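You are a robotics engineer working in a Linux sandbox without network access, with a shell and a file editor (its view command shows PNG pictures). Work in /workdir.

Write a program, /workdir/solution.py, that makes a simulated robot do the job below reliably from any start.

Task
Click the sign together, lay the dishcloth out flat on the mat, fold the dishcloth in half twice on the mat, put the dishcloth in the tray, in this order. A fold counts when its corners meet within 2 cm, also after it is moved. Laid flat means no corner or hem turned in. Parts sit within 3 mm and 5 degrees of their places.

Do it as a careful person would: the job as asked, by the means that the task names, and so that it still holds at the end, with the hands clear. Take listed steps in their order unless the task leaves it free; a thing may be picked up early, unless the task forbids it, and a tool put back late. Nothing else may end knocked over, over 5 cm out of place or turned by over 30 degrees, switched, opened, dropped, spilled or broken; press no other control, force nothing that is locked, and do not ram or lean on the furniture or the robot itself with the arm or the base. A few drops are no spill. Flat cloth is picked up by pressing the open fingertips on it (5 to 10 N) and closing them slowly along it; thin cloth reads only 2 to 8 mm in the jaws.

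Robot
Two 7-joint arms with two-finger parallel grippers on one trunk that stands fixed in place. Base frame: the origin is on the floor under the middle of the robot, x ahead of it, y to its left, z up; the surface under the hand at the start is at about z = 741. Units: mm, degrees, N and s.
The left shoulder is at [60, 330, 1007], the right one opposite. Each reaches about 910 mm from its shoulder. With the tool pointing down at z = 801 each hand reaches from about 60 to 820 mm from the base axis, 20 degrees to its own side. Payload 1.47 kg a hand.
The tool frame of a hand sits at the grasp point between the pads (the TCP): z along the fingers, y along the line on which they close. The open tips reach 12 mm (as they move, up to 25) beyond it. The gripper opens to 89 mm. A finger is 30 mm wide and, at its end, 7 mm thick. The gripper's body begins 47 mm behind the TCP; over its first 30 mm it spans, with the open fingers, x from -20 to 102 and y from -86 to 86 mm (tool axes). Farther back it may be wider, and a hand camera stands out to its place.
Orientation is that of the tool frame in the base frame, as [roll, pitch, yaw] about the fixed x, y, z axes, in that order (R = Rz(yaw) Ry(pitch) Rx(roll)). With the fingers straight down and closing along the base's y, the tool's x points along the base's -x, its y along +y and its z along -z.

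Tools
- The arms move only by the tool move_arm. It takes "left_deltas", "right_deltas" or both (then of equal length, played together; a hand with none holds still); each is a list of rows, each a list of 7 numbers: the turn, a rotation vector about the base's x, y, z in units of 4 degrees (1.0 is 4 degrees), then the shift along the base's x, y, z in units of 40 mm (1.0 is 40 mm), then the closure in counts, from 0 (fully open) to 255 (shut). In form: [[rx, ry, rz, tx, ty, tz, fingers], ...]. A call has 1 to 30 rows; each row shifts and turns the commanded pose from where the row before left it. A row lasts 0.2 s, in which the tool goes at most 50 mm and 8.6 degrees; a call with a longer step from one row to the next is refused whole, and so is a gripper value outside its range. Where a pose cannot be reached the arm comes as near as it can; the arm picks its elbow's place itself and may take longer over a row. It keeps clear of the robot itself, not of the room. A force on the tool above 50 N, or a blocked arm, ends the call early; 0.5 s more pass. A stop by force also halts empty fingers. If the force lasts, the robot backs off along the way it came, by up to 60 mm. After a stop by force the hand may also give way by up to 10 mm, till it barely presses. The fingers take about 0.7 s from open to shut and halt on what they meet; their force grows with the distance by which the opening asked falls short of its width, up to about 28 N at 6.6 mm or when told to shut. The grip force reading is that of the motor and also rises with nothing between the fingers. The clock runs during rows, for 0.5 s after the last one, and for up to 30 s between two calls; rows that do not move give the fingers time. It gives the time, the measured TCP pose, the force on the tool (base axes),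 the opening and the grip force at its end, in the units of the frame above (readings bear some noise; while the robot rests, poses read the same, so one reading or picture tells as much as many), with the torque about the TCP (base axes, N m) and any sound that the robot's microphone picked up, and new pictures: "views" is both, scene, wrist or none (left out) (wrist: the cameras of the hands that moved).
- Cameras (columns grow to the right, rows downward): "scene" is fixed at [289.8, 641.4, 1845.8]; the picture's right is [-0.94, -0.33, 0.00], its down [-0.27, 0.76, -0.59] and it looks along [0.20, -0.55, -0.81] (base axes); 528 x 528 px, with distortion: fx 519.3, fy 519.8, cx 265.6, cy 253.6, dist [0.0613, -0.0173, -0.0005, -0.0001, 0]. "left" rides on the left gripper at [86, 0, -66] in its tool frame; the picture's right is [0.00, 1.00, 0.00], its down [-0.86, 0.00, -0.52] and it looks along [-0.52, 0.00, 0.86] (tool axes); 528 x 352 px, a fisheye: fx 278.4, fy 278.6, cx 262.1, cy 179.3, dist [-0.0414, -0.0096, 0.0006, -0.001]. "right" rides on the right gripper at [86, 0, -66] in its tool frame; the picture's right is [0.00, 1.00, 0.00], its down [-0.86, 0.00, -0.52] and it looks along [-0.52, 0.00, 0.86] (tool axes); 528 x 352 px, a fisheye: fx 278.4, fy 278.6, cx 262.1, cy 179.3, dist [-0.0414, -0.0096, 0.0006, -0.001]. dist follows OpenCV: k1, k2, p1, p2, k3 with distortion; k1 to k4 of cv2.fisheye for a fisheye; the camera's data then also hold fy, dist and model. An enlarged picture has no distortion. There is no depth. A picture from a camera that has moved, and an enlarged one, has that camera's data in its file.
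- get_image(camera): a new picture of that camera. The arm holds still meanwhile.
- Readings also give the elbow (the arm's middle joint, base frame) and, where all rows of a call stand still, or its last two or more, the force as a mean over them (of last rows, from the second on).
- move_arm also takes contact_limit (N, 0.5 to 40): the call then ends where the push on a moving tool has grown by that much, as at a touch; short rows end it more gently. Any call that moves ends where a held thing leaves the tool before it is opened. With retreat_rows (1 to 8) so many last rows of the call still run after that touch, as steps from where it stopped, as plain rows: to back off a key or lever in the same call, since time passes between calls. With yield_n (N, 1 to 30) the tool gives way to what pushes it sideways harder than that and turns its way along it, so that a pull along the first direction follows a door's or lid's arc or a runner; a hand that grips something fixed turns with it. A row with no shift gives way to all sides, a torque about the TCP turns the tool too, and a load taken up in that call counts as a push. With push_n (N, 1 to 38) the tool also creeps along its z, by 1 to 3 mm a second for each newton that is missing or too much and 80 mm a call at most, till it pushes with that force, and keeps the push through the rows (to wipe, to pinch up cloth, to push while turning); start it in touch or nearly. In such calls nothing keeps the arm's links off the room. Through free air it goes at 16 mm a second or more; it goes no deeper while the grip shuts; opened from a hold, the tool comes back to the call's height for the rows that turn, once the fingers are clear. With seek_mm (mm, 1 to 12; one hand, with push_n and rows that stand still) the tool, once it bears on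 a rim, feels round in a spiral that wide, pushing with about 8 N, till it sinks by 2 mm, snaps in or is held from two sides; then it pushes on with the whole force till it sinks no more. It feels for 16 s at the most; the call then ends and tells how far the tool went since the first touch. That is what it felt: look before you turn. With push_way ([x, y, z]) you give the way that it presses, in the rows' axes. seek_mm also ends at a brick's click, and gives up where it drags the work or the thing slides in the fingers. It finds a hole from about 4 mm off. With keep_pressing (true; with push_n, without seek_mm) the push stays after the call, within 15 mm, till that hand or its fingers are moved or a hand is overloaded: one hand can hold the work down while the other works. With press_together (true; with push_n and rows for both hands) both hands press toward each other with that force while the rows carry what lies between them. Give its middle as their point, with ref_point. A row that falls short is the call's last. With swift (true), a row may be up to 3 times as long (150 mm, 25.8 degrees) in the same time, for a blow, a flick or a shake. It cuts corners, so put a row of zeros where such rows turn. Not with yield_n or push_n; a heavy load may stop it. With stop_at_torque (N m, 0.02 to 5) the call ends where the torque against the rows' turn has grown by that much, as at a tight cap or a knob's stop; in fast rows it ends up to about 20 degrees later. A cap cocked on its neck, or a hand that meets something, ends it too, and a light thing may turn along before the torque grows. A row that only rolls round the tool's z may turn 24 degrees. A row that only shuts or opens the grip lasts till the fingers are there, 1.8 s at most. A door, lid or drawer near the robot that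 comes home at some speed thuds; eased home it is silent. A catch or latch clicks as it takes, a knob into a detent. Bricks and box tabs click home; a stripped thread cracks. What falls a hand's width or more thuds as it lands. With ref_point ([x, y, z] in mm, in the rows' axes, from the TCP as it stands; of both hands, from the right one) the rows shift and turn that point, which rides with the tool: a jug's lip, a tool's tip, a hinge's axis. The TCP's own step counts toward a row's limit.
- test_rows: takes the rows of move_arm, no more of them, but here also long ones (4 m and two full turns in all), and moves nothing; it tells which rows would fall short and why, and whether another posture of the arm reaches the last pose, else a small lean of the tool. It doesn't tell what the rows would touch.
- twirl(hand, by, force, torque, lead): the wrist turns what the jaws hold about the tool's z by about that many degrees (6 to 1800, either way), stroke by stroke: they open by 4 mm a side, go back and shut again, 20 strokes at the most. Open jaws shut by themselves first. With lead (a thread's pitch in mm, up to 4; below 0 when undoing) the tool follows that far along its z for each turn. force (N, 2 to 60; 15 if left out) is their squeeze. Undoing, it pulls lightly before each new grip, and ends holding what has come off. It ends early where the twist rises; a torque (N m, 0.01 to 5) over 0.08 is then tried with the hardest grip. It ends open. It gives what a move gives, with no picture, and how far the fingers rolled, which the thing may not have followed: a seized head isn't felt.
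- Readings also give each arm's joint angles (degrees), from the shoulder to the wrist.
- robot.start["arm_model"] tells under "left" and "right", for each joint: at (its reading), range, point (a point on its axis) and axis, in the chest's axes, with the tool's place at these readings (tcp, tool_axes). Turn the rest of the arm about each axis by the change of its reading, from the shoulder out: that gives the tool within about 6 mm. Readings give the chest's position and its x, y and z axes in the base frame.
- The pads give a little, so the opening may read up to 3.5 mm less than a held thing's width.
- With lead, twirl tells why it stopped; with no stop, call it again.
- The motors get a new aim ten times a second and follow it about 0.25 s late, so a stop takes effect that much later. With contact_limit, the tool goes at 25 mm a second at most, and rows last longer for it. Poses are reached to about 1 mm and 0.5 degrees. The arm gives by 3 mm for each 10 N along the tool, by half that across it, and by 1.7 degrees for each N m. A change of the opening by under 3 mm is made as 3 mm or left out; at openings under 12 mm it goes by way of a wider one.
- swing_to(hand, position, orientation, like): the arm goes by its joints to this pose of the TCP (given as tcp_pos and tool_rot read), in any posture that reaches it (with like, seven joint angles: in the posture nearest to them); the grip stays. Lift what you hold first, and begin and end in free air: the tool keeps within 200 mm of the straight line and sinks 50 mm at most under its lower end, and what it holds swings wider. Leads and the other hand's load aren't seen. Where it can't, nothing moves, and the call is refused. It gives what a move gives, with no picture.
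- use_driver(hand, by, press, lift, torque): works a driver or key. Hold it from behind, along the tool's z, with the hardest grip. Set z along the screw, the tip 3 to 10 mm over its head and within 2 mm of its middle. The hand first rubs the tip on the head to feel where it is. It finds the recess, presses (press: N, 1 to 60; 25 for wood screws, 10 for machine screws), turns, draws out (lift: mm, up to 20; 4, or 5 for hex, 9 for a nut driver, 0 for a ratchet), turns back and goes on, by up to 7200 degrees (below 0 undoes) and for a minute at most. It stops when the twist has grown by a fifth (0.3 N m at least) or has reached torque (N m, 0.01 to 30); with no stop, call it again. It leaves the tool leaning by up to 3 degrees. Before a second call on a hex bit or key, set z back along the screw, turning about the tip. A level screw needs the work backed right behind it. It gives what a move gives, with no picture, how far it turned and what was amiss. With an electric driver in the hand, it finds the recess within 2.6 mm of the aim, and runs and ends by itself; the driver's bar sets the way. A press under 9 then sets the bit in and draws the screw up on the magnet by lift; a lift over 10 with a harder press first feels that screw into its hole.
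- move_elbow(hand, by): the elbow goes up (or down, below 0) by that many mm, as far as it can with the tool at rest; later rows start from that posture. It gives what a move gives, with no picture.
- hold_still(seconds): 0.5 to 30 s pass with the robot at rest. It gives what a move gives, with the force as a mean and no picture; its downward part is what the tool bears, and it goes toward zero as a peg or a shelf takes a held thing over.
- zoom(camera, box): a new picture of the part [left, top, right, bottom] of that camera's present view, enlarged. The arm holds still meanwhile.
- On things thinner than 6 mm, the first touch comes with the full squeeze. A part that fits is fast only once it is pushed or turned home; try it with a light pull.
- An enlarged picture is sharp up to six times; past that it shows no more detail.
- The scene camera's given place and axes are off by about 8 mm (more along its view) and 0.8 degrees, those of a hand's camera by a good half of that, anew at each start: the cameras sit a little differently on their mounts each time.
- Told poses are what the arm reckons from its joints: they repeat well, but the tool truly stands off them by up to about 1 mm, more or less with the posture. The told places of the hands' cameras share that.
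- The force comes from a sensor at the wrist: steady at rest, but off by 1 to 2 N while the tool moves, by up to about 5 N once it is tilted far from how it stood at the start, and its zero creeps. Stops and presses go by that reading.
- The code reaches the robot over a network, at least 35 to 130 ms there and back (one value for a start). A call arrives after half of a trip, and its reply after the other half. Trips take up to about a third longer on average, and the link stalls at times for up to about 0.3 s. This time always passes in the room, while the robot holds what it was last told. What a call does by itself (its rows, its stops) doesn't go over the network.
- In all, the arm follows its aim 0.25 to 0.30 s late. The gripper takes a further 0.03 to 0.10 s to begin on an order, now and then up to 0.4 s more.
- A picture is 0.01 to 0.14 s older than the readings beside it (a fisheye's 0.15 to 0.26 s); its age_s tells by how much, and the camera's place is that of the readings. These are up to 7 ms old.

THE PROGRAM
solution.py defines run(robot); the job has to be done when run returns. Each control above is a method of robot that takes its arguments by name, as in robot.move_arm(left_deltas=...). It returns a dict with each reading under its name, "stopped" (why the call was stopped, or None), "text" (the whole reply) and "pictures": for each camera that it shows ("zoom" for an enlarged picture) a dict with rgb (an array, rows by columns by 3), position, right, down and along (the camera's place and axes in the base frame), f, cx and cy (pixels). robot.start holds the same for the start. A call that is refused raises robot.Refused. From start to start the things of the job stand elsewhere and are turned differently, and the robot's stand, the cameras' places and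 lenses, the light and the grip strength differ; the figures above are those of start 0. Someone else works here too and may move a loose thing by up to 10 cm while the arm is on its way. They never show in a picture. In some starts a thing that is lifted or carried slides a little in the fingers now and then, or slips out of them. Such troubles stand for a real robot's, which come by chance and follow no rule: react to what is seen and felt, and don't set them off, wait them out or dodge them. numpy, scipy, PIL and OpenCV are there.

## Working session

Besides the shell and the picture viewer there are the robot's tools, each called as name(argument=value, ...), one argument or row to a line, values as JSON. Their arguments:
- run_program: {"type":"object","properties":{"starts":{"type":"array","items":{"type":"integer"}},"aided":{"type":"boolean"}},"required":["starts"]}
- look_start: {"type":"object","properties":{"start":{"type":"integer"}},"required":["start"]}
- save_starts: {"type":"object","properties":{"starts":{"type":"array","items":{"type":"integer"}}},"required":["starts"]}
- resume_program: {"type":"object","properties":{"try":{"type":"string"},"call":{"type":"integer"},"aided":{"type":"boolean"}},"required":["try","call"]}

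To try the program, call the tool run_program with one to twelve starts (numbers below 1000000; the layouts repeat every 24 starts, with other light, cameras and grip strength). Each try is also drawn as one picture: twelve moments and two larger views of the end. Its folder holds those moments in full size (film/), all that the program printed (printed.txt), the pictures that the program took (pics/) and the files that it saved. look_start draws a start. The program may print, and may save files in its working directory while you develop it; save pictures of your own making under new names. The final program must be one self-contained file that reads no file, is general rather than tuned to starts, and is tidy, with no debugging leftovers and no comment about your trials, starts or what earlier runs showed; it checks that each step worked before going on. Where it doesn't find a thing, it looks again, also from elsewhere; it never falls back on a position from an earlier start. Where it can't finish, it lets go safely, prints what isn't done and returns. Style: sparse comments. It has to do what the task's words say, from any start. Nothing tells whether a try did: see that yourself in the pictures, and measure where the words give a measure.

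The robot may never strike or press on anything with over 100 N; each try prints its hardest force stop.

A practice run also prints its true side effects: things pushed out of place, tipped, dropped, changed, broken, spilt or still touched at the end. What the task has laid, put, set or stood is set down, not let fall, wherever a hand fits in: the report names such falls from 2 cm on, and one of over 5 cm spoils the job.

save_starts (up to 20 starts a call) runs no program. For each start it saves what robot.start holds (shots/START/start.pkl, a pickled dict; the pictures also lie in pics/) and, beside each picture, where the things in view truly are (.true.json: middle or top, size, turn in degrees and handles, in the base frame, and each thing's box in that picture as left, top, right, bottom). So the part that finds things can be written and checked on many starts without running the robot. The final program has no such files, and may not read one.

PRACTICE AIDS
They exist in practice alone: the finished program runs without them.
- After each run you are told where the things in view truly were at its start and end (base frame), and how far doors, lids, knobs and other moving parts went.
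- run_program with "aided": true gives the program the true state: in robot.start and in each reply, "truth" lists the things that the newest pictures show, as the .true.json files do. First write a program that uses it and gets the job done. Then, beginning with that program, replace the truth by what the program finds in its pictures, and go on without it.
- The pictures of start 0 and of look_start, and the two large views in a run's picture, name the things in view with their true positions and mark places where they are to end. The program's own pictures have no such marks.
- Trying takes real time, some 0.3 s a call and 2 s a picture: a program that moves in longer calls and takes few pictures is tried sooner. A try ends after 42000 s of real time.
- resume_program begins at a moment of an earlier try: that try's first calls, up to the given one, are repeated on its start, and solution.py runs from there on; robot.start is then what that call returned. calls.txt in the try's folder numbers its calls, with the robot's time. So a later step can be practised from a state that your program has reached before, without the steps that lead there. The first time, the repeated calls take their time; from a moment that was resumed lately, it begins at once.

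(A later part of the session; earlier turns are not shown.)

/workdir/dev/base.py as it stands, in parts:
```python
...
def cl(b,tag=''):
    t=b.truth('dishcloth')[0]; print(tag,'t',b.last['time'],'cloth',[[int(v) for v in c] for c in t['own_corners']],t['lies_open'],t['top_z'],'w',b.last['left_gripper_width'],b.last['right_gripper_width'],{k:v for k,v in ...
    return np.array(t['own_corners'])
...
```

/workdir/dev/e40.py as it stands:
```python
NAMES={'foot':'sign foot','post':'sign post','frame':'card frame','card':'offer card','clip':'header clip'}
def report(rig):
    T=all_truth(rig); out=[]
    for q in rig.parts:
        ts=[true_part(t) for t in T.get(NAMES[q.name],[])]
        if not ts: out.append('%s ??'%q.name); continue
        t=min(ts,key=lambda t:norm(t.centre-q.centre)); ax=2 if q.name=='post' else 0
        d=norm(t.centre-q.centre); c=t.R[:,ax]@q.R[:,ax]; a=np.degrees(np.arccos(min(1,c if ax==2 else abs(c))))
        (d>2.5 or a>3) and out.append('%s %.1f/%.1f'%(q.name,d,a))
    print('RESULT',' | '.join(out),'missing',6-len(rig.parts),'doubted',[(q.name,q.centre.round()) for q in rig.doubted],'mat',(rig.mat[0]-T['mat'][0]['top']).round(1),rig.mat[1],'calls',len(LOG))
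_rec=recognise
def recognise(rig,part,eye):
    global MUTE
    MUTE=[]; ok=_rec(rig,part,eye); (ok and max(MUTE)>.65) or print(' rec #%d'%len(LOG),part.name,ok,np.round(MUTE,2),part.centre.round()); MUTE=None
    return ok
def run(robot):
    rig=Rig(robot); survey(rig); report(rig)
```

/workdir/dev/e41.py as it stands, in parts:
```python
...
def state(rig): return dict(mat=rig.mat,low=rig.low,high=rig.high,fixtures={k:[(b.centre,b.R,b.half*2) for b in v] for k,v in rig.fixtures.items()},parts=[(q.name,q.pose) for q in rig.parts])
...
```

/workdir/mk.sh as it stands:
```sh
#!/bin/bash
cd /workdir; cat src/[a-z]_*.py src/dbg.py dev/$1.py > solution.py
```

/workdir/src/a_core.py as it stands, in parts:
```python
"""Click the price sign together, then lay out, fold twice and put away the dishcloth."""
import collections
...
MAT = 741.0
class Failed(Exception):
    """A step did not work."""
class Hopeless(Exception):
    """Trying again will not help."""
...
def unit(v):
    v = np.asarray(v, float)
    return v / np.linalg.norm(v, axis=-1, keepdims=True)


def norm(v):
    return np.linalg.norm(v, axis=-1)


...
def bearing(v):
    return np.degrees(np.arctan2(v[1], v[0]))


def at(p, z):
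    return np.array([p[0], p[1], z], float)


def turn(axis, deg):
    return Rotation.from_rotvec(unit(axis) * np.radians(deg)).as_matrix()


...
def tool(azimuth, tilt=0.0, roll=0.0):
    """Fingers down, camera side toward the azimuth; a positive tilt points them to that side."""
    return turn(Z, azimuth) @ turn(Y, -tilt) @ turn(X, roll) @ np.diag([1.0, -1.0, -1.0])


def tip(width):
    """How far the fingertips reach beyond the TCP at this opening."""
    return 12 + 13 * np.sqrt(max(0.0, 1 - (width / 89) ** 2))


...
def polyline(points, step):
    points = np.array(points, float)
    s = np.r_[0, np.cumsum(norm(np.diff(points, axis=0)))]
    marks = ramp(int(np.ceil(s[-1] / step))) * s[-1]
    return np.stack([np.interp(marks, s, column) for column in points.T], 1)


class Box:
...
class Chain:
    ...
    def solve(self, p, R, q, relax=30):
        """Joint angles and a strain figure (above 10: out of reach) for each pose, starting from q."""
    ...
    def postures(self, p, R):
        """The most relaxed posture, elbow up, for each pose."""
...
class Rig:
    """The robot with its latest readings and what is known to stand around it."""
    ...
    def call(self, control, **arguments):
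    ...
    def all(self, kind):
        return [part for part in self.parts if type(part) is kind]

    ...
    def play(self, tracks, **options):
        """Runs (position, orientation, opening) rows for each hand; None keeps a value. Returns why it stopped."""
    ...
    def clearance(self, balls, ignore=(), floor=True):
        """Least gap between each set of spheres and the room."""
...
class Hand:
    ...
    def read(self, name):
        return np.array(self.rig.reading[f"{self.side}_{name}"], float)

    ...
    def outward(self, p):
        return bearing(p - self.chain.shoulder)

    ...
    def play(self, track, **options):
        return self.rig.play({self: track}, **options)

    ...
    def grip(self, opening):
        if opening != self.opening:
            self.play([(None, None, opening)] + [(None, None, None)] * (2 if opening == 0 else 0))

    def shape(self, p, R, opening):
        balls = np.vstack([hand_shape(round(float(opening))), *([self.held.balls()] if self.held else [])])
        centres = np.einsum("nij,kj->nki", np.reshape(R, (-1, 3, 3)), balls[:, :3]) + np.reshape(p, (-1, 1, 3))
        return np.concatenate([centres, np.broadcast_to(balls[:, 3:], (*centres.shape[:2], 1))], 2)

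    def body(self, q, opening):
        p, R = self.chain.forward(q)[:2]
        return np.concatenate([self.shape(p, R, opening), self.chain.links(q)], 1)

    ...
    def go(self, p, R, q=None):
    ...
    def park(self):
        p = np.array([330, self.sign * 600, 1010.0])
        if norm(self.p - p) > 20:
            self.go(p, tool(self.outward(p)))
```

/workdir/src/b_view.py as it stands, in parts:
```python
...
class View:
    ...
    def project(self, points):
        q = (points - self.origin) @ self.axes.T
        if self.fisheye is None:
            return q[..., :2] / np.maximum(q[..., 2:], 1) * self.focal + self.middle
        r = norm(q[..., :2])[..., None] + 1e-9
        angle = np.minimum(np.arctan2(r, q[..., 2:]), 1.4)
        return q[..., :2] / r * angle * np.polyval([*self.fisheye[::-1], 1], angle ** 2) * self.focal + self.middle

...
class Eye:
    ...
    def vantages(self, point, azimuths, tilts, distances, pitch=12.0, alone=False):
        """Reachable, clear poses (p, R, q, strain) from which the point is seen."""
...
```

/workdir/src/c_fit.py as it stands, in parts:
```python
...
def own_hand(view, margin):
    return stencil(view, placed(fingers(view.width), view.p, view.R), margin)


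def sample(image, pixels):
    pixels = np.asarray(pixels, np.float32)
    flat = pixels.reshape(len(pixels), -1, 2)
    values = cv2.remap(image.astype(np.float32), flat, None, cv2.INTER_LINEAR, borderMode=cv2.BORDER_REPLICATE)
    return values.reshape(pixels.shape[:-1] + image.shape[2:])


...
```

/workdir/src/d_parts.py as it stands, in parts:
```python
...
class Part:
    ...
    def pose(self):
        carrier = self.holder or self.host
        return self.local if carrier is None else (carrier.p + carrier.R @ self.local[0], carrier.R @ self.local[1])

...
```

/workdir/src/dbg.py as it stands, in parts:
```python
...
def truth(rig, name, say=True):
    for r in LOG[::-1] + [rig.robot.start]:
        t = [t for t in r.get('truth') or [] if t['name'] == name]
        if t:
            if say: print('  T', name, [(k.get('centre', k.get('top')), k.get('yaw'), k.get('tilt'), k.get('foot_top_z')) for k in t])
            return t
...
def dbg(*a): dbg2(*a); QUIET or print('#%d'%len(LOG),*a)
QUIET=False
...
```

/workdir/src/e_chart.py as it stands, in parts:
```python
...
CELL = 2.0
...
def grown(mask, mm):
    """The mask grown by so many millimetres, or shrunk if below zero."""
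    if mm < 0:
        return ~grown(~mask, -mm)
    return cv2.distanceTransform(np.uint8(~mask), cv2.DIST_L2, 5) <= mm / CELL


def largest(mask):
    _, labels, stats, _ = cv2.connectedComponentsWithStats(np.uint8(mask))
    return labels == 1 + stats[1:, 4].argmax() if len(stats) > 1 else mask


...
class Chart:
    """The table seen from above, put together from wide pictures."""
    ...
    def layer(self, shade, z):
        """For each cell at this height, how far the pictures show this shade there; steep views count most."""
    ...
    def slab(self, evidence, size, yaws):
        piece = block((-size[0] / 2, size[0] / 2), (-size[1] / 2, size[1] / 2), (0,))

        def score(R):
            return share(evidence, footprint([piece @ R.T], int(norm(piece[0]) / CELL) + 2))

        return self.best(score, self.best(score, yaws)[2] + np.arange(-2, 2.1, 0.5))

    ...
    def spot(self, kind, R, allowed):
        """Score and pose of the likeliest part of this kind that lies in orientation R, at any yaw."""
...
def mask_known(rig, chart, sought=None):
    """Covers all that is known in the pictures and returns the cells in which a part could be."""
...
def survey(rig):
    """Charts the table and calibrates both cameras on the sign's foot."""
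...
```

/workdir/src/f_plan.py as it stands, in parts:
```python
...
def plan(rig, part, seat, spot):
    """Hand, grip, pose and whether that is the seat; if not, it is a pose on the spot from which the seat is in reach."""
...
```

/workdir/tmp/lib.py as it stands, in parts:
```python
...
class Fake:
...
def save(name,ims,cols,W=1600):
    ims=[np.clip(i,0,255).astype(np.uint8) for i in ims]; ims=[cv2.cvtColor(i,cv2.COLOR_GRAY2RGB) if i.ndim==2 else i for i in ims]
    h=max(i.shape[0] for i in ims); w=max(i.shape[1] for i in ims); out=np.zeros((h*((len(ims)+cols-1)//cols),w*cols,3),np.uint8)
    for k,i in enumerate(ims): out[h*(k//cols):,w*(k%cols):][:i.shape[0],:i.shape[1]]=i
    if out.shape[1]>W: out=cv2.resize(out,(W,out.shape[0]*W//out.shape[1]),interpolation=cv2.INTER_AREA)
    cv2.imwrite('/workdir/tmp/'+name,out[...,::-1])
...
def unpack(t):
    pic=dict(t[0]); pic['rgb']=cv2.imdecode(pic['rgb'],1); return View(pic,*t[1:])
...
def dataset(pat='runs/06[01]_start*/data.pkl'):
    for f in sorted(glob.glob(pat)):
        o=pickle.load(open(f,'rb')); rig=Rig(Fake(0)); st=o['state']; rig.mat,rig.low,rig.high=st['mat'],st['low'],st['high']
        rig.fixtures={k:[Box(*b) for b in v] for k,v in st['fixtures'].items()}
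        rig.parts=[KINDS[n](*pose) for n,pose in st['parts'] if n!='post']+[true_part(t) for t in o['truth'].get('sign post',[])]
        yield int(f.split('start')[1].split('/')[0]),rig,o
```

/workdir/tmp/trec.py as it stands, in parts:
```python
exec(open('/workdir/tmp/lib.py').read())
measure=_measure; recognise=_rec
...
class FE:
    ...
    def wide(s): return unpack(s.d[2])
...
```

```bash
cd /workdir && cat dev/e41.py && rm -f tmp/a.png && python3 - <<'E'
exec(open('tmp/lib.py').read())
ims=[]
rows=[]
for n,rig,o in dataset():
    T=o['truth']; c=T['dishcloth'][0]; M=np.array(rig.mat[0]); C=np.array(c['own_corners'])-[M[0],M[1],0]
    b=rig.fixtures.get('block'); t=rig.fixtures['tray'][0]
    print(n%24,'mat',M[:2].round(),round(rig.mat[1]),'C',str(C.round().astype(int).tolist()).replace(' ',''),'blk',(b[0].centre-M)[:2].round() if b else None,'tray',(t.centre-M)[:2].round(),round(bearing(t.R[:,0])))
print(o.keys())
E
```

```text
exec(open('/workdir/dev/e40.py').read())
DATA=[]
def pack(v): return ({**v.picture,'rgb':cv2.imencode('.png',v.picture['rgb'])[1]},v.p,v.R,v.width,v.mount)
def state(rig): return dict(mat=rig.mat,low=rig.low,high=rig.high,fixtures={k:[(b.centre,b.R,b.half*2) for b in v] for k,v in rig.fixtures.items()},parts=[(q.name,q.pose) for q in rig.parts])
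_lo=look_over; SV={}
def look_over(*a): v=_lo(*a); SV.update(v); return v
def run(robot):
    global recognise
    rig=Rig(robot); survey(rig); report(rig); T=all_truth(rig); st=state(rig)
    def recognise(rig,part,eye):
        DATA.append((part.name,part.pose,pack(eye.wide()),pack(eye.zoom(part.centre,170)))); return part.name!='post'
    for n in ('sign post','card frame','header clip'):
        for t in T.get(n,[]): inspect(rig,true_part(t))
    pickle.dump(dict(data=DATA,state=st,truth=all_truth(rig),survey=[pack(v) for v in SV]),open('data.pkl','wb'))
1 mat [490.   2.] 0 C [[-216,494,736],[-219,212,738],[182,202,741],[186,477,741]] blk [226. 265.] tray [  42. -392.] -2
2 mat [490. -98.] 0 C [[-217,495,711],[-214,217,690],[144,188,742],[165,459,741]] blk [230. 258.] tray [ 122. -348.] -4
4 mat [ 440. -148.] 0 C [[-191,620,741],[-217,352,671],[107,225,742],[191,493,741]] blk [199. 225.] tray [  50. -434.] -2
8 mat [440.   4.] 0 C [[-167,522,741],[-218,261,677],[105,117,742],[193,343,741]] blk [233. 252.] tray [  80. -422.] 2
9 mat [ 440. -148.] 0 C [[-181,564,741],[-170,282,741],[232,293,741],[221,574,741]] blk [181. 233.] tray [ 118. -410.] 0
11 mat [440.  52.] 0 C [[-207,599,740],[-215,327,673],[116,224,742],[183,497,741]] blk [180. 269.] tray [ 126. -416.] -4
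0 mat [488. -98.] 0 C [[-172,560,741],[-215,297,674],[104,150,742],[203,413,741]] blk [201. 246.] tray [  54. -444.] 10
3 mat [ 440. -146.] 0 C [[-222,491,702],[-223,210,725],[174,233,741],[153,514,741]] blk [233. 252.] tray [ 102. -394.] -12
5 mat [440. -50.] 0 C [[-219,456,675],[-213,182,738],[182,263,741],[121,538,741]] blk [252. 213.] tray [  84. -436.] 10
7 mat [390. -48.] 0 C [[-178,590,741],[-217,324,679],[112,189,742],[202,455,741]] blk [187. 264.] tray [ 110. -384.] -5
10 mat [488. -46.] 0 C [[-221,477,698],[-214,199,736],[185,244,741],[149,523,741]] blk [249. 208.] tray [ 102. -422.] 0
6 mat [442.  52.] 0 C [[-201,501,741],[-229,223,709],[151,153,742],[196,431,741]] blk [259. 221.] tray [  32. -444.] 0
12 mat [440. -48.] 0 C [[-211,513,707],[-212,236,672],[125,181,742],[155,437,745]] blk [222. 243.] tray [  70. -404.] -4
14 mat [540. -48.] 0 C [[-162,571,741],[-218,312,675],[97,154,742],[202,406,741]] blk [218. 208.] tray [  88. -442.] 6
15 mat [440.   2.] 0 C [[-206,452,741],[-93,194,742],[277,351,741],[164,608,741]] blk [260. 232.] tray [  56. -448.] -14
16 mat [490. -98.] 0 C [[-211,506,740],[-226,226,729],[171,212,754],[190,473,741]] blk [240. 251.] tray [ 116. -424.] -9
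18 mat [490.  50.] 0 C [[-221,524,696],[-222,244,726],[174,278,741],[147,558,741]] blk [270. 243.] tray [  66. -436.] 2
19 mat [492.  50.] 0 C [[-233,512,708],[-194,236,741],[202,311,741],[146,587,741]] blk [214. 263.] tray [  60. -370.] -10
21 mat [440. -48.] 0 C [[-232,504,683],[-174,240,741],[206,372,741],[110,636,741]] blk [240. 234.] tray [ 112. -438.] -1
22 mat [444.   2.] 0 C [[-217,513,731],[-221,235,686],[132,166,742],[176,444,741]] blk [191. 297.] tray [  96. -424.] -8
13 mat [390. -48.] 0 C [[-168,597,741],[-225,330,697],[131,208,742],[195,474,751]] blk [219. 270.] tray [ 112. -386.] 6
17 mat [436.   0.] 0 C [[-205,485,689],[-208,206,674],[133,178,742],[148,459,741]] blk [247. 214.] tray [  56. -424.] -9
20 mat [440. -48.] 0 C [[-224,514,708],[-224,233,727],[175,250,741],[159,531,741]] blk [196. 253.] tray [  82. -432.] -2
dict_keys(['data', 'state', 'truth', 'survey'])
```

```bash
cd /workdir && rm -f tmp/a.png && python3 - <<'E'
exec(open('tmp/lib.py').read())
ims=[]
for n,rig,o in dataset():
    if n%24 in (8,12,16,13,2,9):
        vs=[unpack(t) for t in o['survey']]
        M=rig.mat[0]; g=np.stack(np.meshgrid(np.arange(330,-260,-1.2),np.arange(680,20,-1.2),indexing='ij'),-1)+M[:2]
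        P=np.dstack([g,np.full(g.shape[:2],741.)]); acc=0; W=1e-9
        for v in vs[:3]:
            px=v.project(P); ok=((px>0)&(px<v.size-1)).all(-1)&(sample(own_hand(v,5),px)<.1); w=unit(v.origin-P)[...,2]**12*ok
            acc=acc+sample(v.rgb,px)*w[...,None]; W=W+w
        im=np.uint8(255*(acc/W[...,None]/255)**.8).copy(); cv2.putText(im,str(n%24),(5,30),0,1,(255,0,255),2); ims.append(im)
save('a.png',ims,3)
E
```

```text
(no output)
```

View /workdir/tmp/a.png

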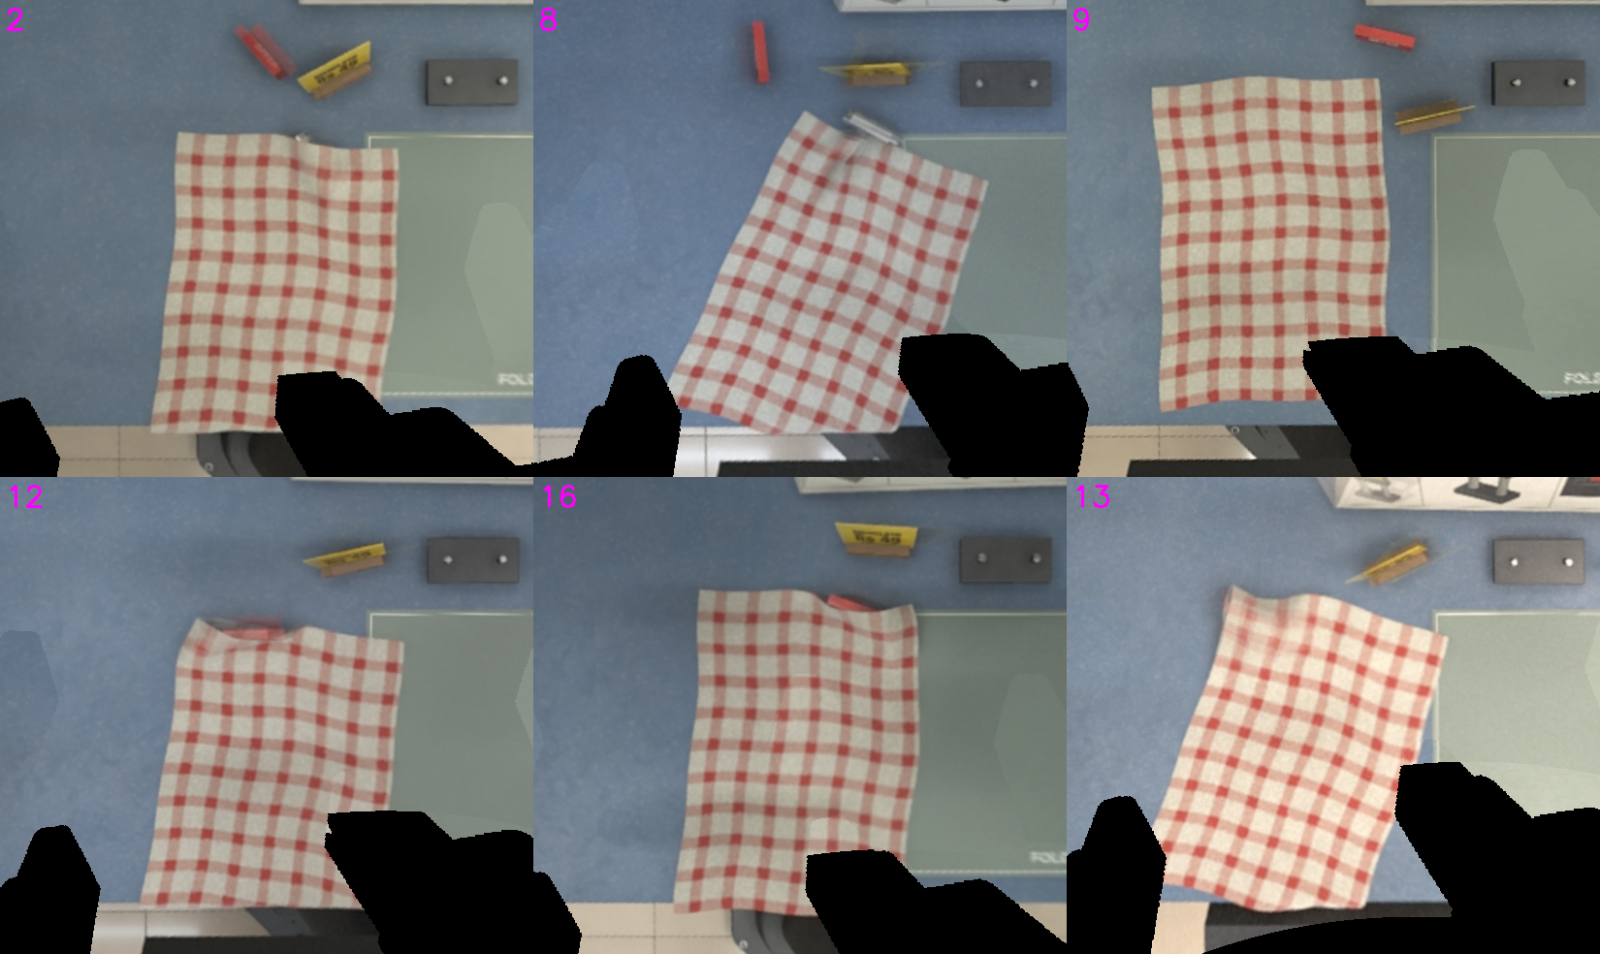

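```bash
cd /workdir && cat > src/h_cloth.py <<'E'


# ---------------------------------------------------------------- seeing the cloth

OPEN, HALF, QUARTER = (400, 282), (400, 141), (200, 141)
CORNERS = np.array([(-1, -1), (1, -1), (1, 1), (-1, 1)])


class Cloth:
    """The cloth's outline as a rectangle of the given size; x runs along it, to the left or away from the robot."""

    def __init__(self, rig, views, size):
        chart = Chart(views, rig.low - 12, rig.high)
        mask_known(rig, chart)
        fabric, ground = chart.layer("cloth", MAT + 1), chart.layer("mat", MAT + 1) + chart.layer("table", MAT + 1)
        mask = largest(grown(grown(grown(fabric > 0.5, 3), -8), 5))
        self.size, self.area = np.array(size, float), mask.sum() * CELL ** 2
        self.match, self.p, self.yaw = chart.slab(np.float32(mask) - ground, size, range(-44, 136, 4))
        fall = np.dstack(np.gradient(cv2.GaussianBlur(np.float32(mask), (0, 0), 1.5)))
        rim = mask & ~grown(mask, -CELL) & grown(ground > 0.5, 8)
        self.rim = (chart.grid[rim] - unit(fall[rim] + 1e-9) * CELL / 2 - self.p[:2]) @ self.R[:2, :2]
        self.corners = np.array([self.point(self.corner(signs)) for signs in CORNERS])

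    R = property(lambda self: turn(Z, self.yaw))

    def point(self, local):
        return at(self.p + self.R[:, :2] @ local, MAT)

    def edge(self, axis, sign, place, reach=40):
        """Where the outline crosses this axis on this side, at a place along the other axis."""
        across, along = self.rim[:, axis], self.rim[:, 1 - axis]
        near = ((np.abs(across - sign * self.size[axis] / 2) < 25) & (np.abs(along - place) < reach)
                & (np.abs(along) < self.size[1 - axis] / 2 - 14))
        if near.sum() < 8:
            return sign * self.size[axis] / 2
        return least_squares(lambda v: v[0] + v[1] * (along[near] - place) - across[near],
                             (np.median(across[near]), 0), loss="soft_l1").x[0]

    def corner(self, signs):
        return np.array([self.edge(axis, signs[axis], signs[1 - axis] * self.size[1 - axis] / 2, 90) for axis in (0, 1)])


def see_cloth(rig, centre, size):
    """Measures the cloth in a picture from above by each hand."""
    views = []
    for hand in rig.hands:
        place = centre + Y * hand.sign * size[0] / 5
        spots = hand.eye.vantages(place, (0, hand.outward(place)), (31, 40, 50), (370,), 8, alone=True)
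        if spots:
            hand.other.park()
            hand.grip(89)
            hand.go(*min(spots, key=lambda spot: spot[3] + 10 * spot[1][2, 2])[:3])
            views.append(hand.eye.wide())
    return Cloth(rig, views, size)


# ---------------------------------------------------------------- laying the cloth out

def stance(hand, tracks, opening):
    """Of several tracks of poses the one that suits the arm best, with its cost and first posture."""
    best = np.inf, None, None
    for track in tracks:
        p, R = (np.array(column) for column in zip(*track))
        q, strain = hand.chain.postures(p[0] + Z * 60, R[0])
        first, worst, gap = q[0], strain[0], 99
        for i in np.linspace(0, len(track) - 1, min(len(track), 7)).astype(int):
            q, strain = hand.chain.solve(p[i:i + 1], R[i:i + 1], q, relax=6)
            worst, gap = max(worst, strain[0]), min(gap, hand.rig.clearance(hand.body(q, opening), floor=False)[0])
        cost = worst + max(0, 25 - gap) / 3 if worst < 25 and gap > 4 else np.inf
        best = min(best, (cost, track, first), key=lambda way: way[0])
    return best


def hover(hands, poses, postures, opening):
    """Brings the hands to just above these poses."""
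    for hand in hands[0].rig.hands:
        hand.park() if hand not in hands[:1] else None
    for hand, (p, R), q in zip(hands, poses, postures):
        hand.grip(opening)
        hand.go(p + Z * 60, R, q)
    together(hands, [[(p + Z * z, R, None) for z in (40, 22, 10, 5, 5)] for p, R in poses])


def together(hands, tracks, **options):
    stopped = hands[0].rig.play(dict(zip(hands, tracks)), **options)
    if stopped:
        raise Failed(stopped)


def rise(hands, heights=(8, 20, 40, 65, 90)):
    together(hands, [[(hand.aim_p + Z * z, None, None) for z in heights] for hand in hands])


def slide(rig, cloth, goal, yaw):
    """Slides the cloth under the fingertips: first back from whatever stands behind it, then round its far corner."""
    anchor = np.array([200, -141, 0])
    start, end = cloth.p + cloth.R @ anchor, goal + turn(Z, yaw) @ anchor
    back = max(0, min(start[0] - end[0], 0.25 * (yaw - cloth.yaw) * 4))
    way = polyline([(*start[:2], cloth.yaw * 7), (start[0] - back - 1e-3, start[1], cloth.yaw * 7), (*end[:2], yaw * 7)], 15)
    way = np.vstack([(*start[:2], cloth.yaw * 7), way])

    def tracks(along, across, poses):
        places = [at(pose, MAT + tip(45)) + turn(Z, pose[2] / 7) @ (np.array([along, across, 0]) - anchor) for pose in poses]
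        if min(p[0] for p in places) < rig.low[0] + 40:
            return []
        return [[(p, tool(pose[2] / 7 + spin)) for p, pose in zip(places, poses)] for spin in (90, -90)]

    left = stance(rig.left, tracks(150, -105, way), 45)
    right = min((stance(rig.right, tracks(along, -105, way), 45) for along in (-150, -120, -90, -60)), key=lambda way: way[0] + 0)
    hands, plans = rig.hands, (left, right)
    dbg('slide', np.round([left[0], right[0], back], 1), right[1] and (right[1][0][0] - cloth.p) @ cloth.R)
    if max(left[0], right[0]) > 30:
        shifted = np.linspace(way[0], way[0] + (-back, -100, 0), 10)
        hands, plans = [rig.left], [stance(rig.left, tracks(0, -90, shifted), 45)]
    if not np.isfinite(plans[0][0]):
        raise Failed("no hand can slide the cloth")
    hover(hands, [plan[1][0] for plan in plans], [plan[2] for plan in plans], 45)
    together(hands, [[(None, None, None)] * 5 for hand in hands], push_n=6)
    together(hands, [[(at(p, hand.aim_p[2]), R, None) for p, R in plan[1]] for hand, plan in zip(hands, plans)], push_n=6)
    rise(hands)
    return at(goal, MAT) if len(hands) == 2 else cloth.p + (-back, -100, 0)


def lay_out(rig):
    centre, yaw = rig.mat
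    place = centre + Y * 350
    for _ in range(5):
        cloth = see_cloth(rig, place, OPEN)
        report(rig, cloth, 'open')
        local = (cloth.corners - centre) @ turn(Z, yaw)
        if (np.abs(local[:, :2]) < (158, 222)).all():
            return cloth
        place = slide(rig, cloth, centre, yaw + 90)
    raise Hopeless("the cloth could not be laid out on the mat")
E
cat >> src/dbg.py <<'E'
def corners_true(rig,fresh=False):
    if fresh: rig.call('get_image',camera='scene')
    t=truth(rig,'dishcloth',False)
    return np.array(t[0]['own_corners']) if t else np.zeros((4,3))
def spread(C): return max(norm(a-c) for a in C for c in C)
def fmt(a): return str(np.round(a).astype(int).tolist()).replace(' ','')
def report(rig,cloth,tag):
    C=corners_true(rig); M=rig.mat[0]
    err=[min((c[:2]-k[:2] for k in cloth.corners),key=norm) for c in C]
    dbg(tag,'match %.2f area %.2f'%(cloth.match,cloth.area/cloth.size.prod()),'yaw',cloth.yaw,'true',fmt(C-M),'err',fmt(err))
def keep(rig,name='state.pkl'):
    pickle.dump(dict(mat=rig.mat,low=rig.low,high=rig.high,fixtures={k:[(b.centre,b.R,b.half*2) for b in v] for k,v in rig.fixtures.items()},parts=[(q.name,q.pose) for q in rig.parts],mounts=[h.eye.mount for h in rig.hands]),open(name,'wb'))
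def restore(robot,path):
    st=pickle.load(open(path,'rb')); rig=Rig(robot); rig.mat,rig.low,rig.high=st['mat'],st['low'],st['high']
    rig.fixtures={k:[Box(*b) for b in v] for k,v in st['fixtures'].items()}
    rig.parts=[{'foot':Foot,'post':Post,'frame':Frame,'card':Card,'clip':Clip}[n](*pose) for n,pose in st['parts']]
    for h,m in zip(rig.hands,st['mounts']): h.eye.mount,h.eye.calibrated=m,True
    return rig
def fake_sign(rig):
    f=rig.all(Foot)[0]; rig.fixtures['sign']=[Box(f.p+Z*85,f.R,(96,22,170))]
E
cat > dev/e43.py <<'E'
def uncover(rig): dbg('UNCOVER')
def run(robot):
    global QUIET; QUIET=True
    rig=Rig(robot); survey(rig); fake_sign(rig); keep(rig); QUIET=False
    try: lay_out(rig)
    except (Failed,Hopeless) as why: print('FAILED',why)
    for h in rig.hands: h.park()
    dbg('end')
E
./mk.sh e43
```

```text
(no output)
```

run_program(
  starts=[33,35,28,45],
  aided=true,
)

```text
start 33: the program ran to its end; ended at 306 s after 189 calls; force stops 0; side effects: none; picture: runs/064_start33/film.png
truly, at the start (base frame, mm): card frame middle [617.0, -348.0, 769.0], turned 26.0 degrees; offer card middle [626.0, 85.0, 778.0], turned -78.0 degrees; header clip middle [719.0, 137.0, 755.0], turned -104.0 degrees; sign post middle [661.0, -264.0, 749.0], turned -124.0 degrees; sign post middle [740.0, -372.0, 749.0], turned -28.0 degrees; dishcloth middle [470.0, 277.0, 741.0], its own corners [[259.0, 416.0, 741.0], [270.0, 134.0, 741.0], [672.0, 145.0, 741.0], [661.0, 426.0, 741.0]], 100% lying open; mat top [440.0, -150.0, 741.0], turned -90.0 degrees; show tray top [560.0, -562.0, 744.0], turned -90.0 degrees; tray middle [560.0, -562.0, 771.0], turned -90.0 degrees
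truly, at the end (base frame, mm): card frame middle [617.0, -348.0, 769.0], turned 26.0 degrees; offer card middle [626.0, 85.0, 778.0], turned -78.0 degrees; header clip middle [719.0, 137.0, 755.0], turned -104.0 degrees; sign post middle [661.0, -264.0, 749.0], turned -124.0 degrees; sign post middle [740.0, -372.0, 749.0], turned -28.0 degrees; dishcloth middle [385.0, -189.0, 744.0], its own corners [[226.0, -45.0, 732.0], [221.0, -237.0, 742.0], [584.0, -290.0, 742.0], [506.0, -24.0, 742.0]], 80% lying open; mat top [440.0, -150.0, 741.0], turned -90.0 degrees; show tray top [560.0, -562.0, 744.0], turned -90.0 degrees; tray middle [560.0, -562.0, 771.0], turned -90.0 degrees
#113 open match 0.93 area 0.95 yaw 1.5 true [[-181,564,0],[-170,282,0],[232,293,0],[221,574,0]] err [[-4,-3],[-6,-2],[3,-2],[5,-2]]
#113 slide [ inf  0.7 88.5] [ -60.   -105.     24.22]
#130 open match 0.66 area 0.73 yaw 5.5 true [[-206,497,0],[-222,228,-9],[146,229,0],[95,500,0]] err [[79,38],[36,50],[2,3],[4,3]]
#130 slide [inf 0.7 0. ] [ -60.   -105.     24.22]
#146 open match 0.62 area 0.71 yaw 7.0 true [[-207,402,0],[-215,210,1],[146,145,1],[77,413,0]] err [[87,40],[44,128],[-3,4],[2,5]]
#146 slide [inf 0.6 0. ] [ -60.   -105.     24.22]
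#162 open match 0.63 area 0.71 yaw 9.0 true [[-207,303,0],[-214,111,1],[148,49,1],[76,317,0]] err [[87,49],[35,136],[-5,4],[3,5]]
#162 slide [inf 0.5 4.6] [ -60.   -105.     24.22]
#179 open match 0.59 area 0.68 yaw 9.5 true [[-213,203,-4],[-218,11,1],[145,-46,1],[70,220,1]] err [[86,49],[34,135],[-4,5],[-1,4]]
#179 slide [inf 1.7 1.5] [ -60.   -105.     24.22]
FAILED the cloth could not be laid out on the mat
#189 end

start 35: the program ran to its end; ended at 313 s after 194 calls; force stops 0; side effects: none; picture: runs/064_start35/film.png
truly, at the start (base frame, mm): card frame middle [715.0, -44.0, 768.0], turned 104.0 degrees; offer card middle [625.0, 317.0, 778.0], turned -119.0 degrees; header clip middle [758.0, 407.0, 755.0], turned -20.0 degrees; sign post middle [694.0, -169.0, 749.0], turned -71.0 degrees; sign post middle [615.0, 53.0, 750.0], turned -17.0 degrees; dishcloth middle [400.0, 460.0, 739.0], its own corners [[233.0, 651.0, 740.0], [225.0, 379.0, 673.0], [556.0, 276.0, 742.0], [623.0, 549.0, 741.0]], 99% lying open; mat top [440.0, 50.0, 741.0], turned -90.0 degrees; show tray top [565.0, -367.0, 744.0], turned -94.0 degrees; tray middle [565.0, -367.0, 771.0], turned -94.0 degrees; card block middle [623.0, 318.0, 750.0], turned -119.0 degrees; sign foot middle [665.0, 150.0, 752.0], turned -90.0 degrees
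truly, at the end (base frame, mm): card frame middle [715.0, -44.0, 768.0], turned 104.0 degrees; offer card middle [625.0, 317.0, 778.0], turned -119.0 degrees; header clip middle [758.0, 407.0, 755.0], turned -20.0 degrees; sign post middle [694.0, -169.0, 749.0], turned -71.0 degrees; sign post middle [615.0, 53.0, 750.0], turned -17.0 degrees; dishcloth middle [370.0, -16.0, 736.0], its own corners [[229.0, 117.0, 667.0], [229.0, -164.0, 676.0], [570.0, -126.0, 742.0], [521.0, 150.0, 742.0]], 85% lying open; mat top [440.0, 50.0, 741.0], turned -90.0 degrees; show tray top [565.0, -367.0, 744.0], turned -94.0 degrees; tray middle [565.0, -367.0, 771.0], turned -94.0 degrees
#117 open match 0.83 area 0.85 yaw -14.0 true [[-207,599,-1],[-215,327,-68],[116,224,1],[183,497,0]] err [[-4,-1],[57,5],[3,-1],[4,-6]]
#117 slide [inf inf  0.] None
#134 open match 0.74 area 0.77 yaw -0.5 true [[-211,469,-57],[-211,190,-65],[124,181,1],[131,460,0]] err [[56,6],[58,9],[-3,-5],[4,-3]]
#134 slide [inf 0.7 0. ] [ -60.   -105.     24.22]
#151 open match 0.71 area 0.74 yaw 5.5 true [[-209,366,-63],[-210,87,-66],[128,103,1],[98,381,0]] err [[82,23],[54,25],[-3,-3],[4,-2]]
#151 slide [inf 0.7 0. ] [ -60.   -105.     24.22]
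#168 open match 0.68 area 0.71 yaw 7.0 true [[-209,265,-68],[-209,-16,-66],[129,11,1],[89,288,0]] err [[89,25],[54,24],[-3,-4],[5,-2]]
#168 slide [inf 0.7 0. ] [ -60.   -105.     24.22]
#184 open match 0.67 area 0.70 yaw 7.5 true [[-209,166,-70],[-212,-115,-64],[131,-84,1],[85,193,1]] err [[90,24],[50,23],[-2,-4],[-1,-3]]
#184 slide [inf 0.6 0. ] [ -60.   -105.     24.22]
FAILED the cloth could not be laid out on the mat
#194 end

start 28: the program ran to its end; ended at 336 s after 191 calls; force stops 0; side effects: none; picture: runs/064_start28/film.png
truly, at the start (base frame, mm): card frame middle [619.0, -209.0, 769.0], turned 18.0 degrees; offer card middle [644.0, 78.0, 778.0], turned -92.0 degrees; header clip middle [706.0, 148.0, 755.0], turned 96.0 degrees; sign post middle [659.0, -328.0, 749.0], turned 115.0 degrees; sign post middle [742.0, -320.0, 749.0], turned -153.0 degrees; dishcloth middle [402.0, 270.0, 739.0], its own corners [[249.0, 472.0, 741.0], [223.0, 204.0, 671.0], [547.0, 77.0, 742.0], [631.0, 345.0, 741.0]], 100% lying open; mat top [440.0, -150.0, 741.0], turned -90.0 degrees; show tray top [490.0, -585.0, 744.0], turned -92.0 degrees; card block middle [642.0, 78.0, 750.0], turned -92.0 degrees; sign foot middle [665.0, -50.0, 752.0], turned -90.0 degrees
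truly, at the end (base frame, mm): card frame middle [619.0, -209.0, 769.0], turned 18.0 degrees; offer card middle [644.0, 78.0, 778.0], turned -92.0 degrees; header clip middle [706.0, 148.0, 755.0], turned 96.0 degrees; sign post middle [659.0, -328.0, 749.0], turned 115.0 degrees; sign post middle [742.0, -320.0, 749.0], turned -153.0 degrees; dishcloth middle [371.0, -201.0, 740.0], its own corners [[231.0, -41.0, 709.0], [229.0, -319.0, 673.0], [561.0, -319.0, 742.0], [499.0, -45.0, 742.0]], 82% lying open; mat top [440.0, -150.0, 741.0], turned -90.0 degrees; show tray top [490.0, -585.0, 744.0], turned -92.0 degrees; tray middle [490.0, -585.0, 771.0], turned -92.0 degrees
#115 open match 0.84 area 0.86 yaw -18.5 true [[-191,620,0],[-217,352,-70],[107,225,1],[191,493,0]] err [[-8,0],[57,4],[3,1],[2,-2]]
#115 slide [inf 5.9 0. ] [ -60.   -105.     24.22]
#132 open match 0.76 area 0.79 yaw -9.0 true [[-209,512,-2],[-213,239,-69],[113,163,1],[149,442,0]] err [[25,-10],[69,17],[-3,-2],[4,-2]]
#132 slide [inf 4.3 0. ] [ -60.   -105.     24.22]
#148 open match 0.72 area 0.76 yaw -5.5 true [[-212,414,-11],[-213,139,-71],[117,82,1],[125,363,0]] err [[40,-14],[70,24],[-1,-2],[4,6]]
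#148 slide [inf 3.3 0. ] [ -60.   -105.     24.22]
#164 open match 0.68 area 0.72 yaw -0.5 true [[-211,314,-13],[-213,39,-70],[119,-1,1],[100,279,0]] err [[68,37],[68,44],[-3,-1],[4,3]]
#164 slide [inf 3.7 0. ] [ -60.   -105.     24.22]
#181 open match 0.63 area 0.69 yaw 3.5 true [[-215,211,-18],[-212,-66,-70],[120,-86,1],[77,192,1]] err [[81,46],[67,51],[-5,-1],[-2,4]]
#181 slide [inf 5.7 0. ] [ -60.   -105.     24.22]
FAILED the cloth could not be laid out on the mat
#191 end

start 45: the program ran to its end; ended at 329 s after 190 calls; force stops 0; side effects: none; picture: runs/064_start45/film.png
truly, at the start (base frame, mm): card frame middle [787.0, -276.0, 768.0], turned 92.0 degrees; offer card middle [685.0, 183.0, 778.0], turned -116.0 degrees; header clip middle [790.0, 311.0, 755.0], turned -82.0 degrees; sign post middle [626.0, -139.0, 749.0], turned 47.0 degrees; sign post middle [629.0, -279.0, 749.0], turned -42.0 degrees; dishcloth middle [414.0, 388.0, 740.0], its own corners [[208.0, 456.0, 683.0], [266.0, 192.0, 741.0], [646.0, 324.0, 741.0], [550.0, 588.0, 741.0]], 100% lying open; mat top [440.0, -50.0, 741.0], turned -90.0 degrees; show tray top [554.0, -489.0, 744.0], turned -91.0 degrees; card block middle [683.0, 184.0, 750.0], turned -116.0 degrees; sign foot middle [665.0, 50.0, 752.0], turned -90.0 degrees; tray middle [554.0, -489.0, 771.0], turned -91.0 degrees
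truly, at the end (base frame, mm): card frame middle [787.0, -276.0, 768.0], turned 92.0 degrees; offer card middle [685.0, 183.0, 778.0], turned -116.0 degrees; header clip middle [790.0, 311.0, 755.0], turned -82.0 degrees; sign post middle [626.0, -139.0, 749.0], turned 47.0 degrees; sign post middle [629.0, -279.0, 749.0], turned -42.0 degrees; dishcloth middle [349.0, -101.0, 733.0], its own corners [[241.0, -57.0, 601.0], [257.0, -218.0, 741.0], [570.0, -159.0, 742.0], [461.0, 99.0, 742.0]], 78% lying open; mat top [440.0, -50.0, 741.0], turned -90.0 degrees; show tray top [554.0, -489.0, 744.0], turned -91.0 degrees; tray middle [554.0, -489.0, 771.0], turned -91.0 degrees
#111 open match 0.87 area 0.89 yaw 20.0 true [[-232,506,-58],[-174,242,0],[206,374,0],[110,638,0]] err [[30,4],[-6,-2],[1,-1],[4,0]]
#111 slide [ inf  0.6 69.2] [ -60.   -105.     24.22]
#128 open match 0.65 area 0.70 yaw 15.5 true [[-205,417,-120],[-191,209,0],[137,261,0],[58,531,0]] err [[117,-5],[56,58],[1,0],[4,-1]]
#128 slide [inf 0.6 0. ] [ -60.   -105.     24.22]
#145 open match 0.61 area 0.66 yaw 20.5 true [[-198,283,-142],[-184,121,0],[127,180,1],[21,440,0]] err [[145,-17],[60,85],[-5,0],[3,-2]]
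#145 slide [inf 0.6 0. ] [ -60.   -105.     24.22]
#162 open match 0.61 area 0.66 yaw 22.5 true [[-200,186,-142],[-184,25,0],[129,86,1],[19,344,0]] err [[145,-4],[53,96],[-4,0],[3,-1]]
#162 slide [inf 0.5 0. ] [ -60.   -105.     24.22]
#180 open match 0.58 area 0.64 yaw 22.5 true [[-200,88,-142],[-184,-72,0],[129,-11,1],[19,247,0]] err [[143,-6],[51,95],[-4,1],[0,0]]
#180 slide [inf 0.4 0. ] [ -60.   -105.     24.22]
FAILED the cloth could not be laid out on the mat
#190 end
```

```bash
cd /workdir && rm -f tmp/a.png && python3 - <<'E'
exec(open('tmp/lib.py').read())
ims=[]
for s in (33,35,45):
    fs=sorted(glob.glob(f'runs/064_start{s}/pics/*_left.png'))[-5:][:3]
    ims+=[255*(cv2.imread(f)[...,::-1]/255)**.8 for f in fs]
save('a.png',ims,3)
rig=restore(Fake(0),'runs/064_start33/state.pkl'); M=rig.mat[0]
print(rig.left.chain.limits.tolist())
for az in range(-180,181,45):
    for P in ((200,320),(111,150)):
        p=at(M+(*P,0),765); q,s=rig.left.chain.postures(p,tool(az)); print(az,P,q.round()[0],s.round(1),rig.clearance(rig.left.body(q,45),floor=False).round(),end=' | ')
    print()
E
```

```text
[[-175.0, 175.0], [-116.0, 118.0], [-175.0, 175.0], [-3.0, 181.0], [-175.0, 175.0], [-95.0, 178.0], [-175.0, 175.0]]
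-180 (200, 320) [  12.   40.    4.   95.   -3.   45. -163.] [3.] [4.] | -180 (111, 150) [  31.   38.    3.   98.   -3.   44. -144.] [0.7] [49.] | 
-135 (200, 320) [  13.   40.    3.   95.   -2.   45. -118.] [0.5] [26.] | -135 (111, 150) [  32.   38.    2.   98.   -2.   44. -100.] [0.3] [47.] | 
-90 (200, 320) [ 14.  40.   2.  95.  -1.  45. -74.] [0.2] [17.] | -90 (111, 150) [ 33.  38.   1.  98.  -1.  44. -56.] [0.1] [33.] | 
-45 (200, 320) [ 15.  40.   1.  95.  -1.  45. -29.] [0.] [1.] | -45 (111, 150) [ 34.  38.   0.  98.  -0.  44. -11.] [0.] [16.] | 
0 (200, 320) [16. 40. -0. 95.  0. 45. 15.] [0.] [4.] | 0 (111, 150) [34. 38. -1. 98.  1. 44. 33.] [0.] [-7.] | 
45 (200, 320) [16. 40. -1. 95.  1. 45. 59.] [0.1] [26.] | 45 (111, 150) [35. 38. -2. 98.  2. 44. 78.] [0.2] [18.] | 
90 (200, 320) [ 17.  40.  -2.  95.   2.  45. 104.] [0.4] [23.] | 90 (111, 150) [ 36.  38.  -3.  98.   2.  44. 122.] [0.5] [33.] | 
135 (200, 320) [ 18.  40.  -3.  95.   3.  45. 148.] [0.8] [1.] | 135 (111, 150) [ 37.  38.  -4.  98.   3.  44. 167.] [4.4] [30.] | 
180 (200, 320) [  12.   40.    4.   95.   -3.   45. -163.] [3.] [4.] | 180 (111, 150) [  31.   38.    3.   98.   -3.   44. -144.] [0.7] [49.] | 
```

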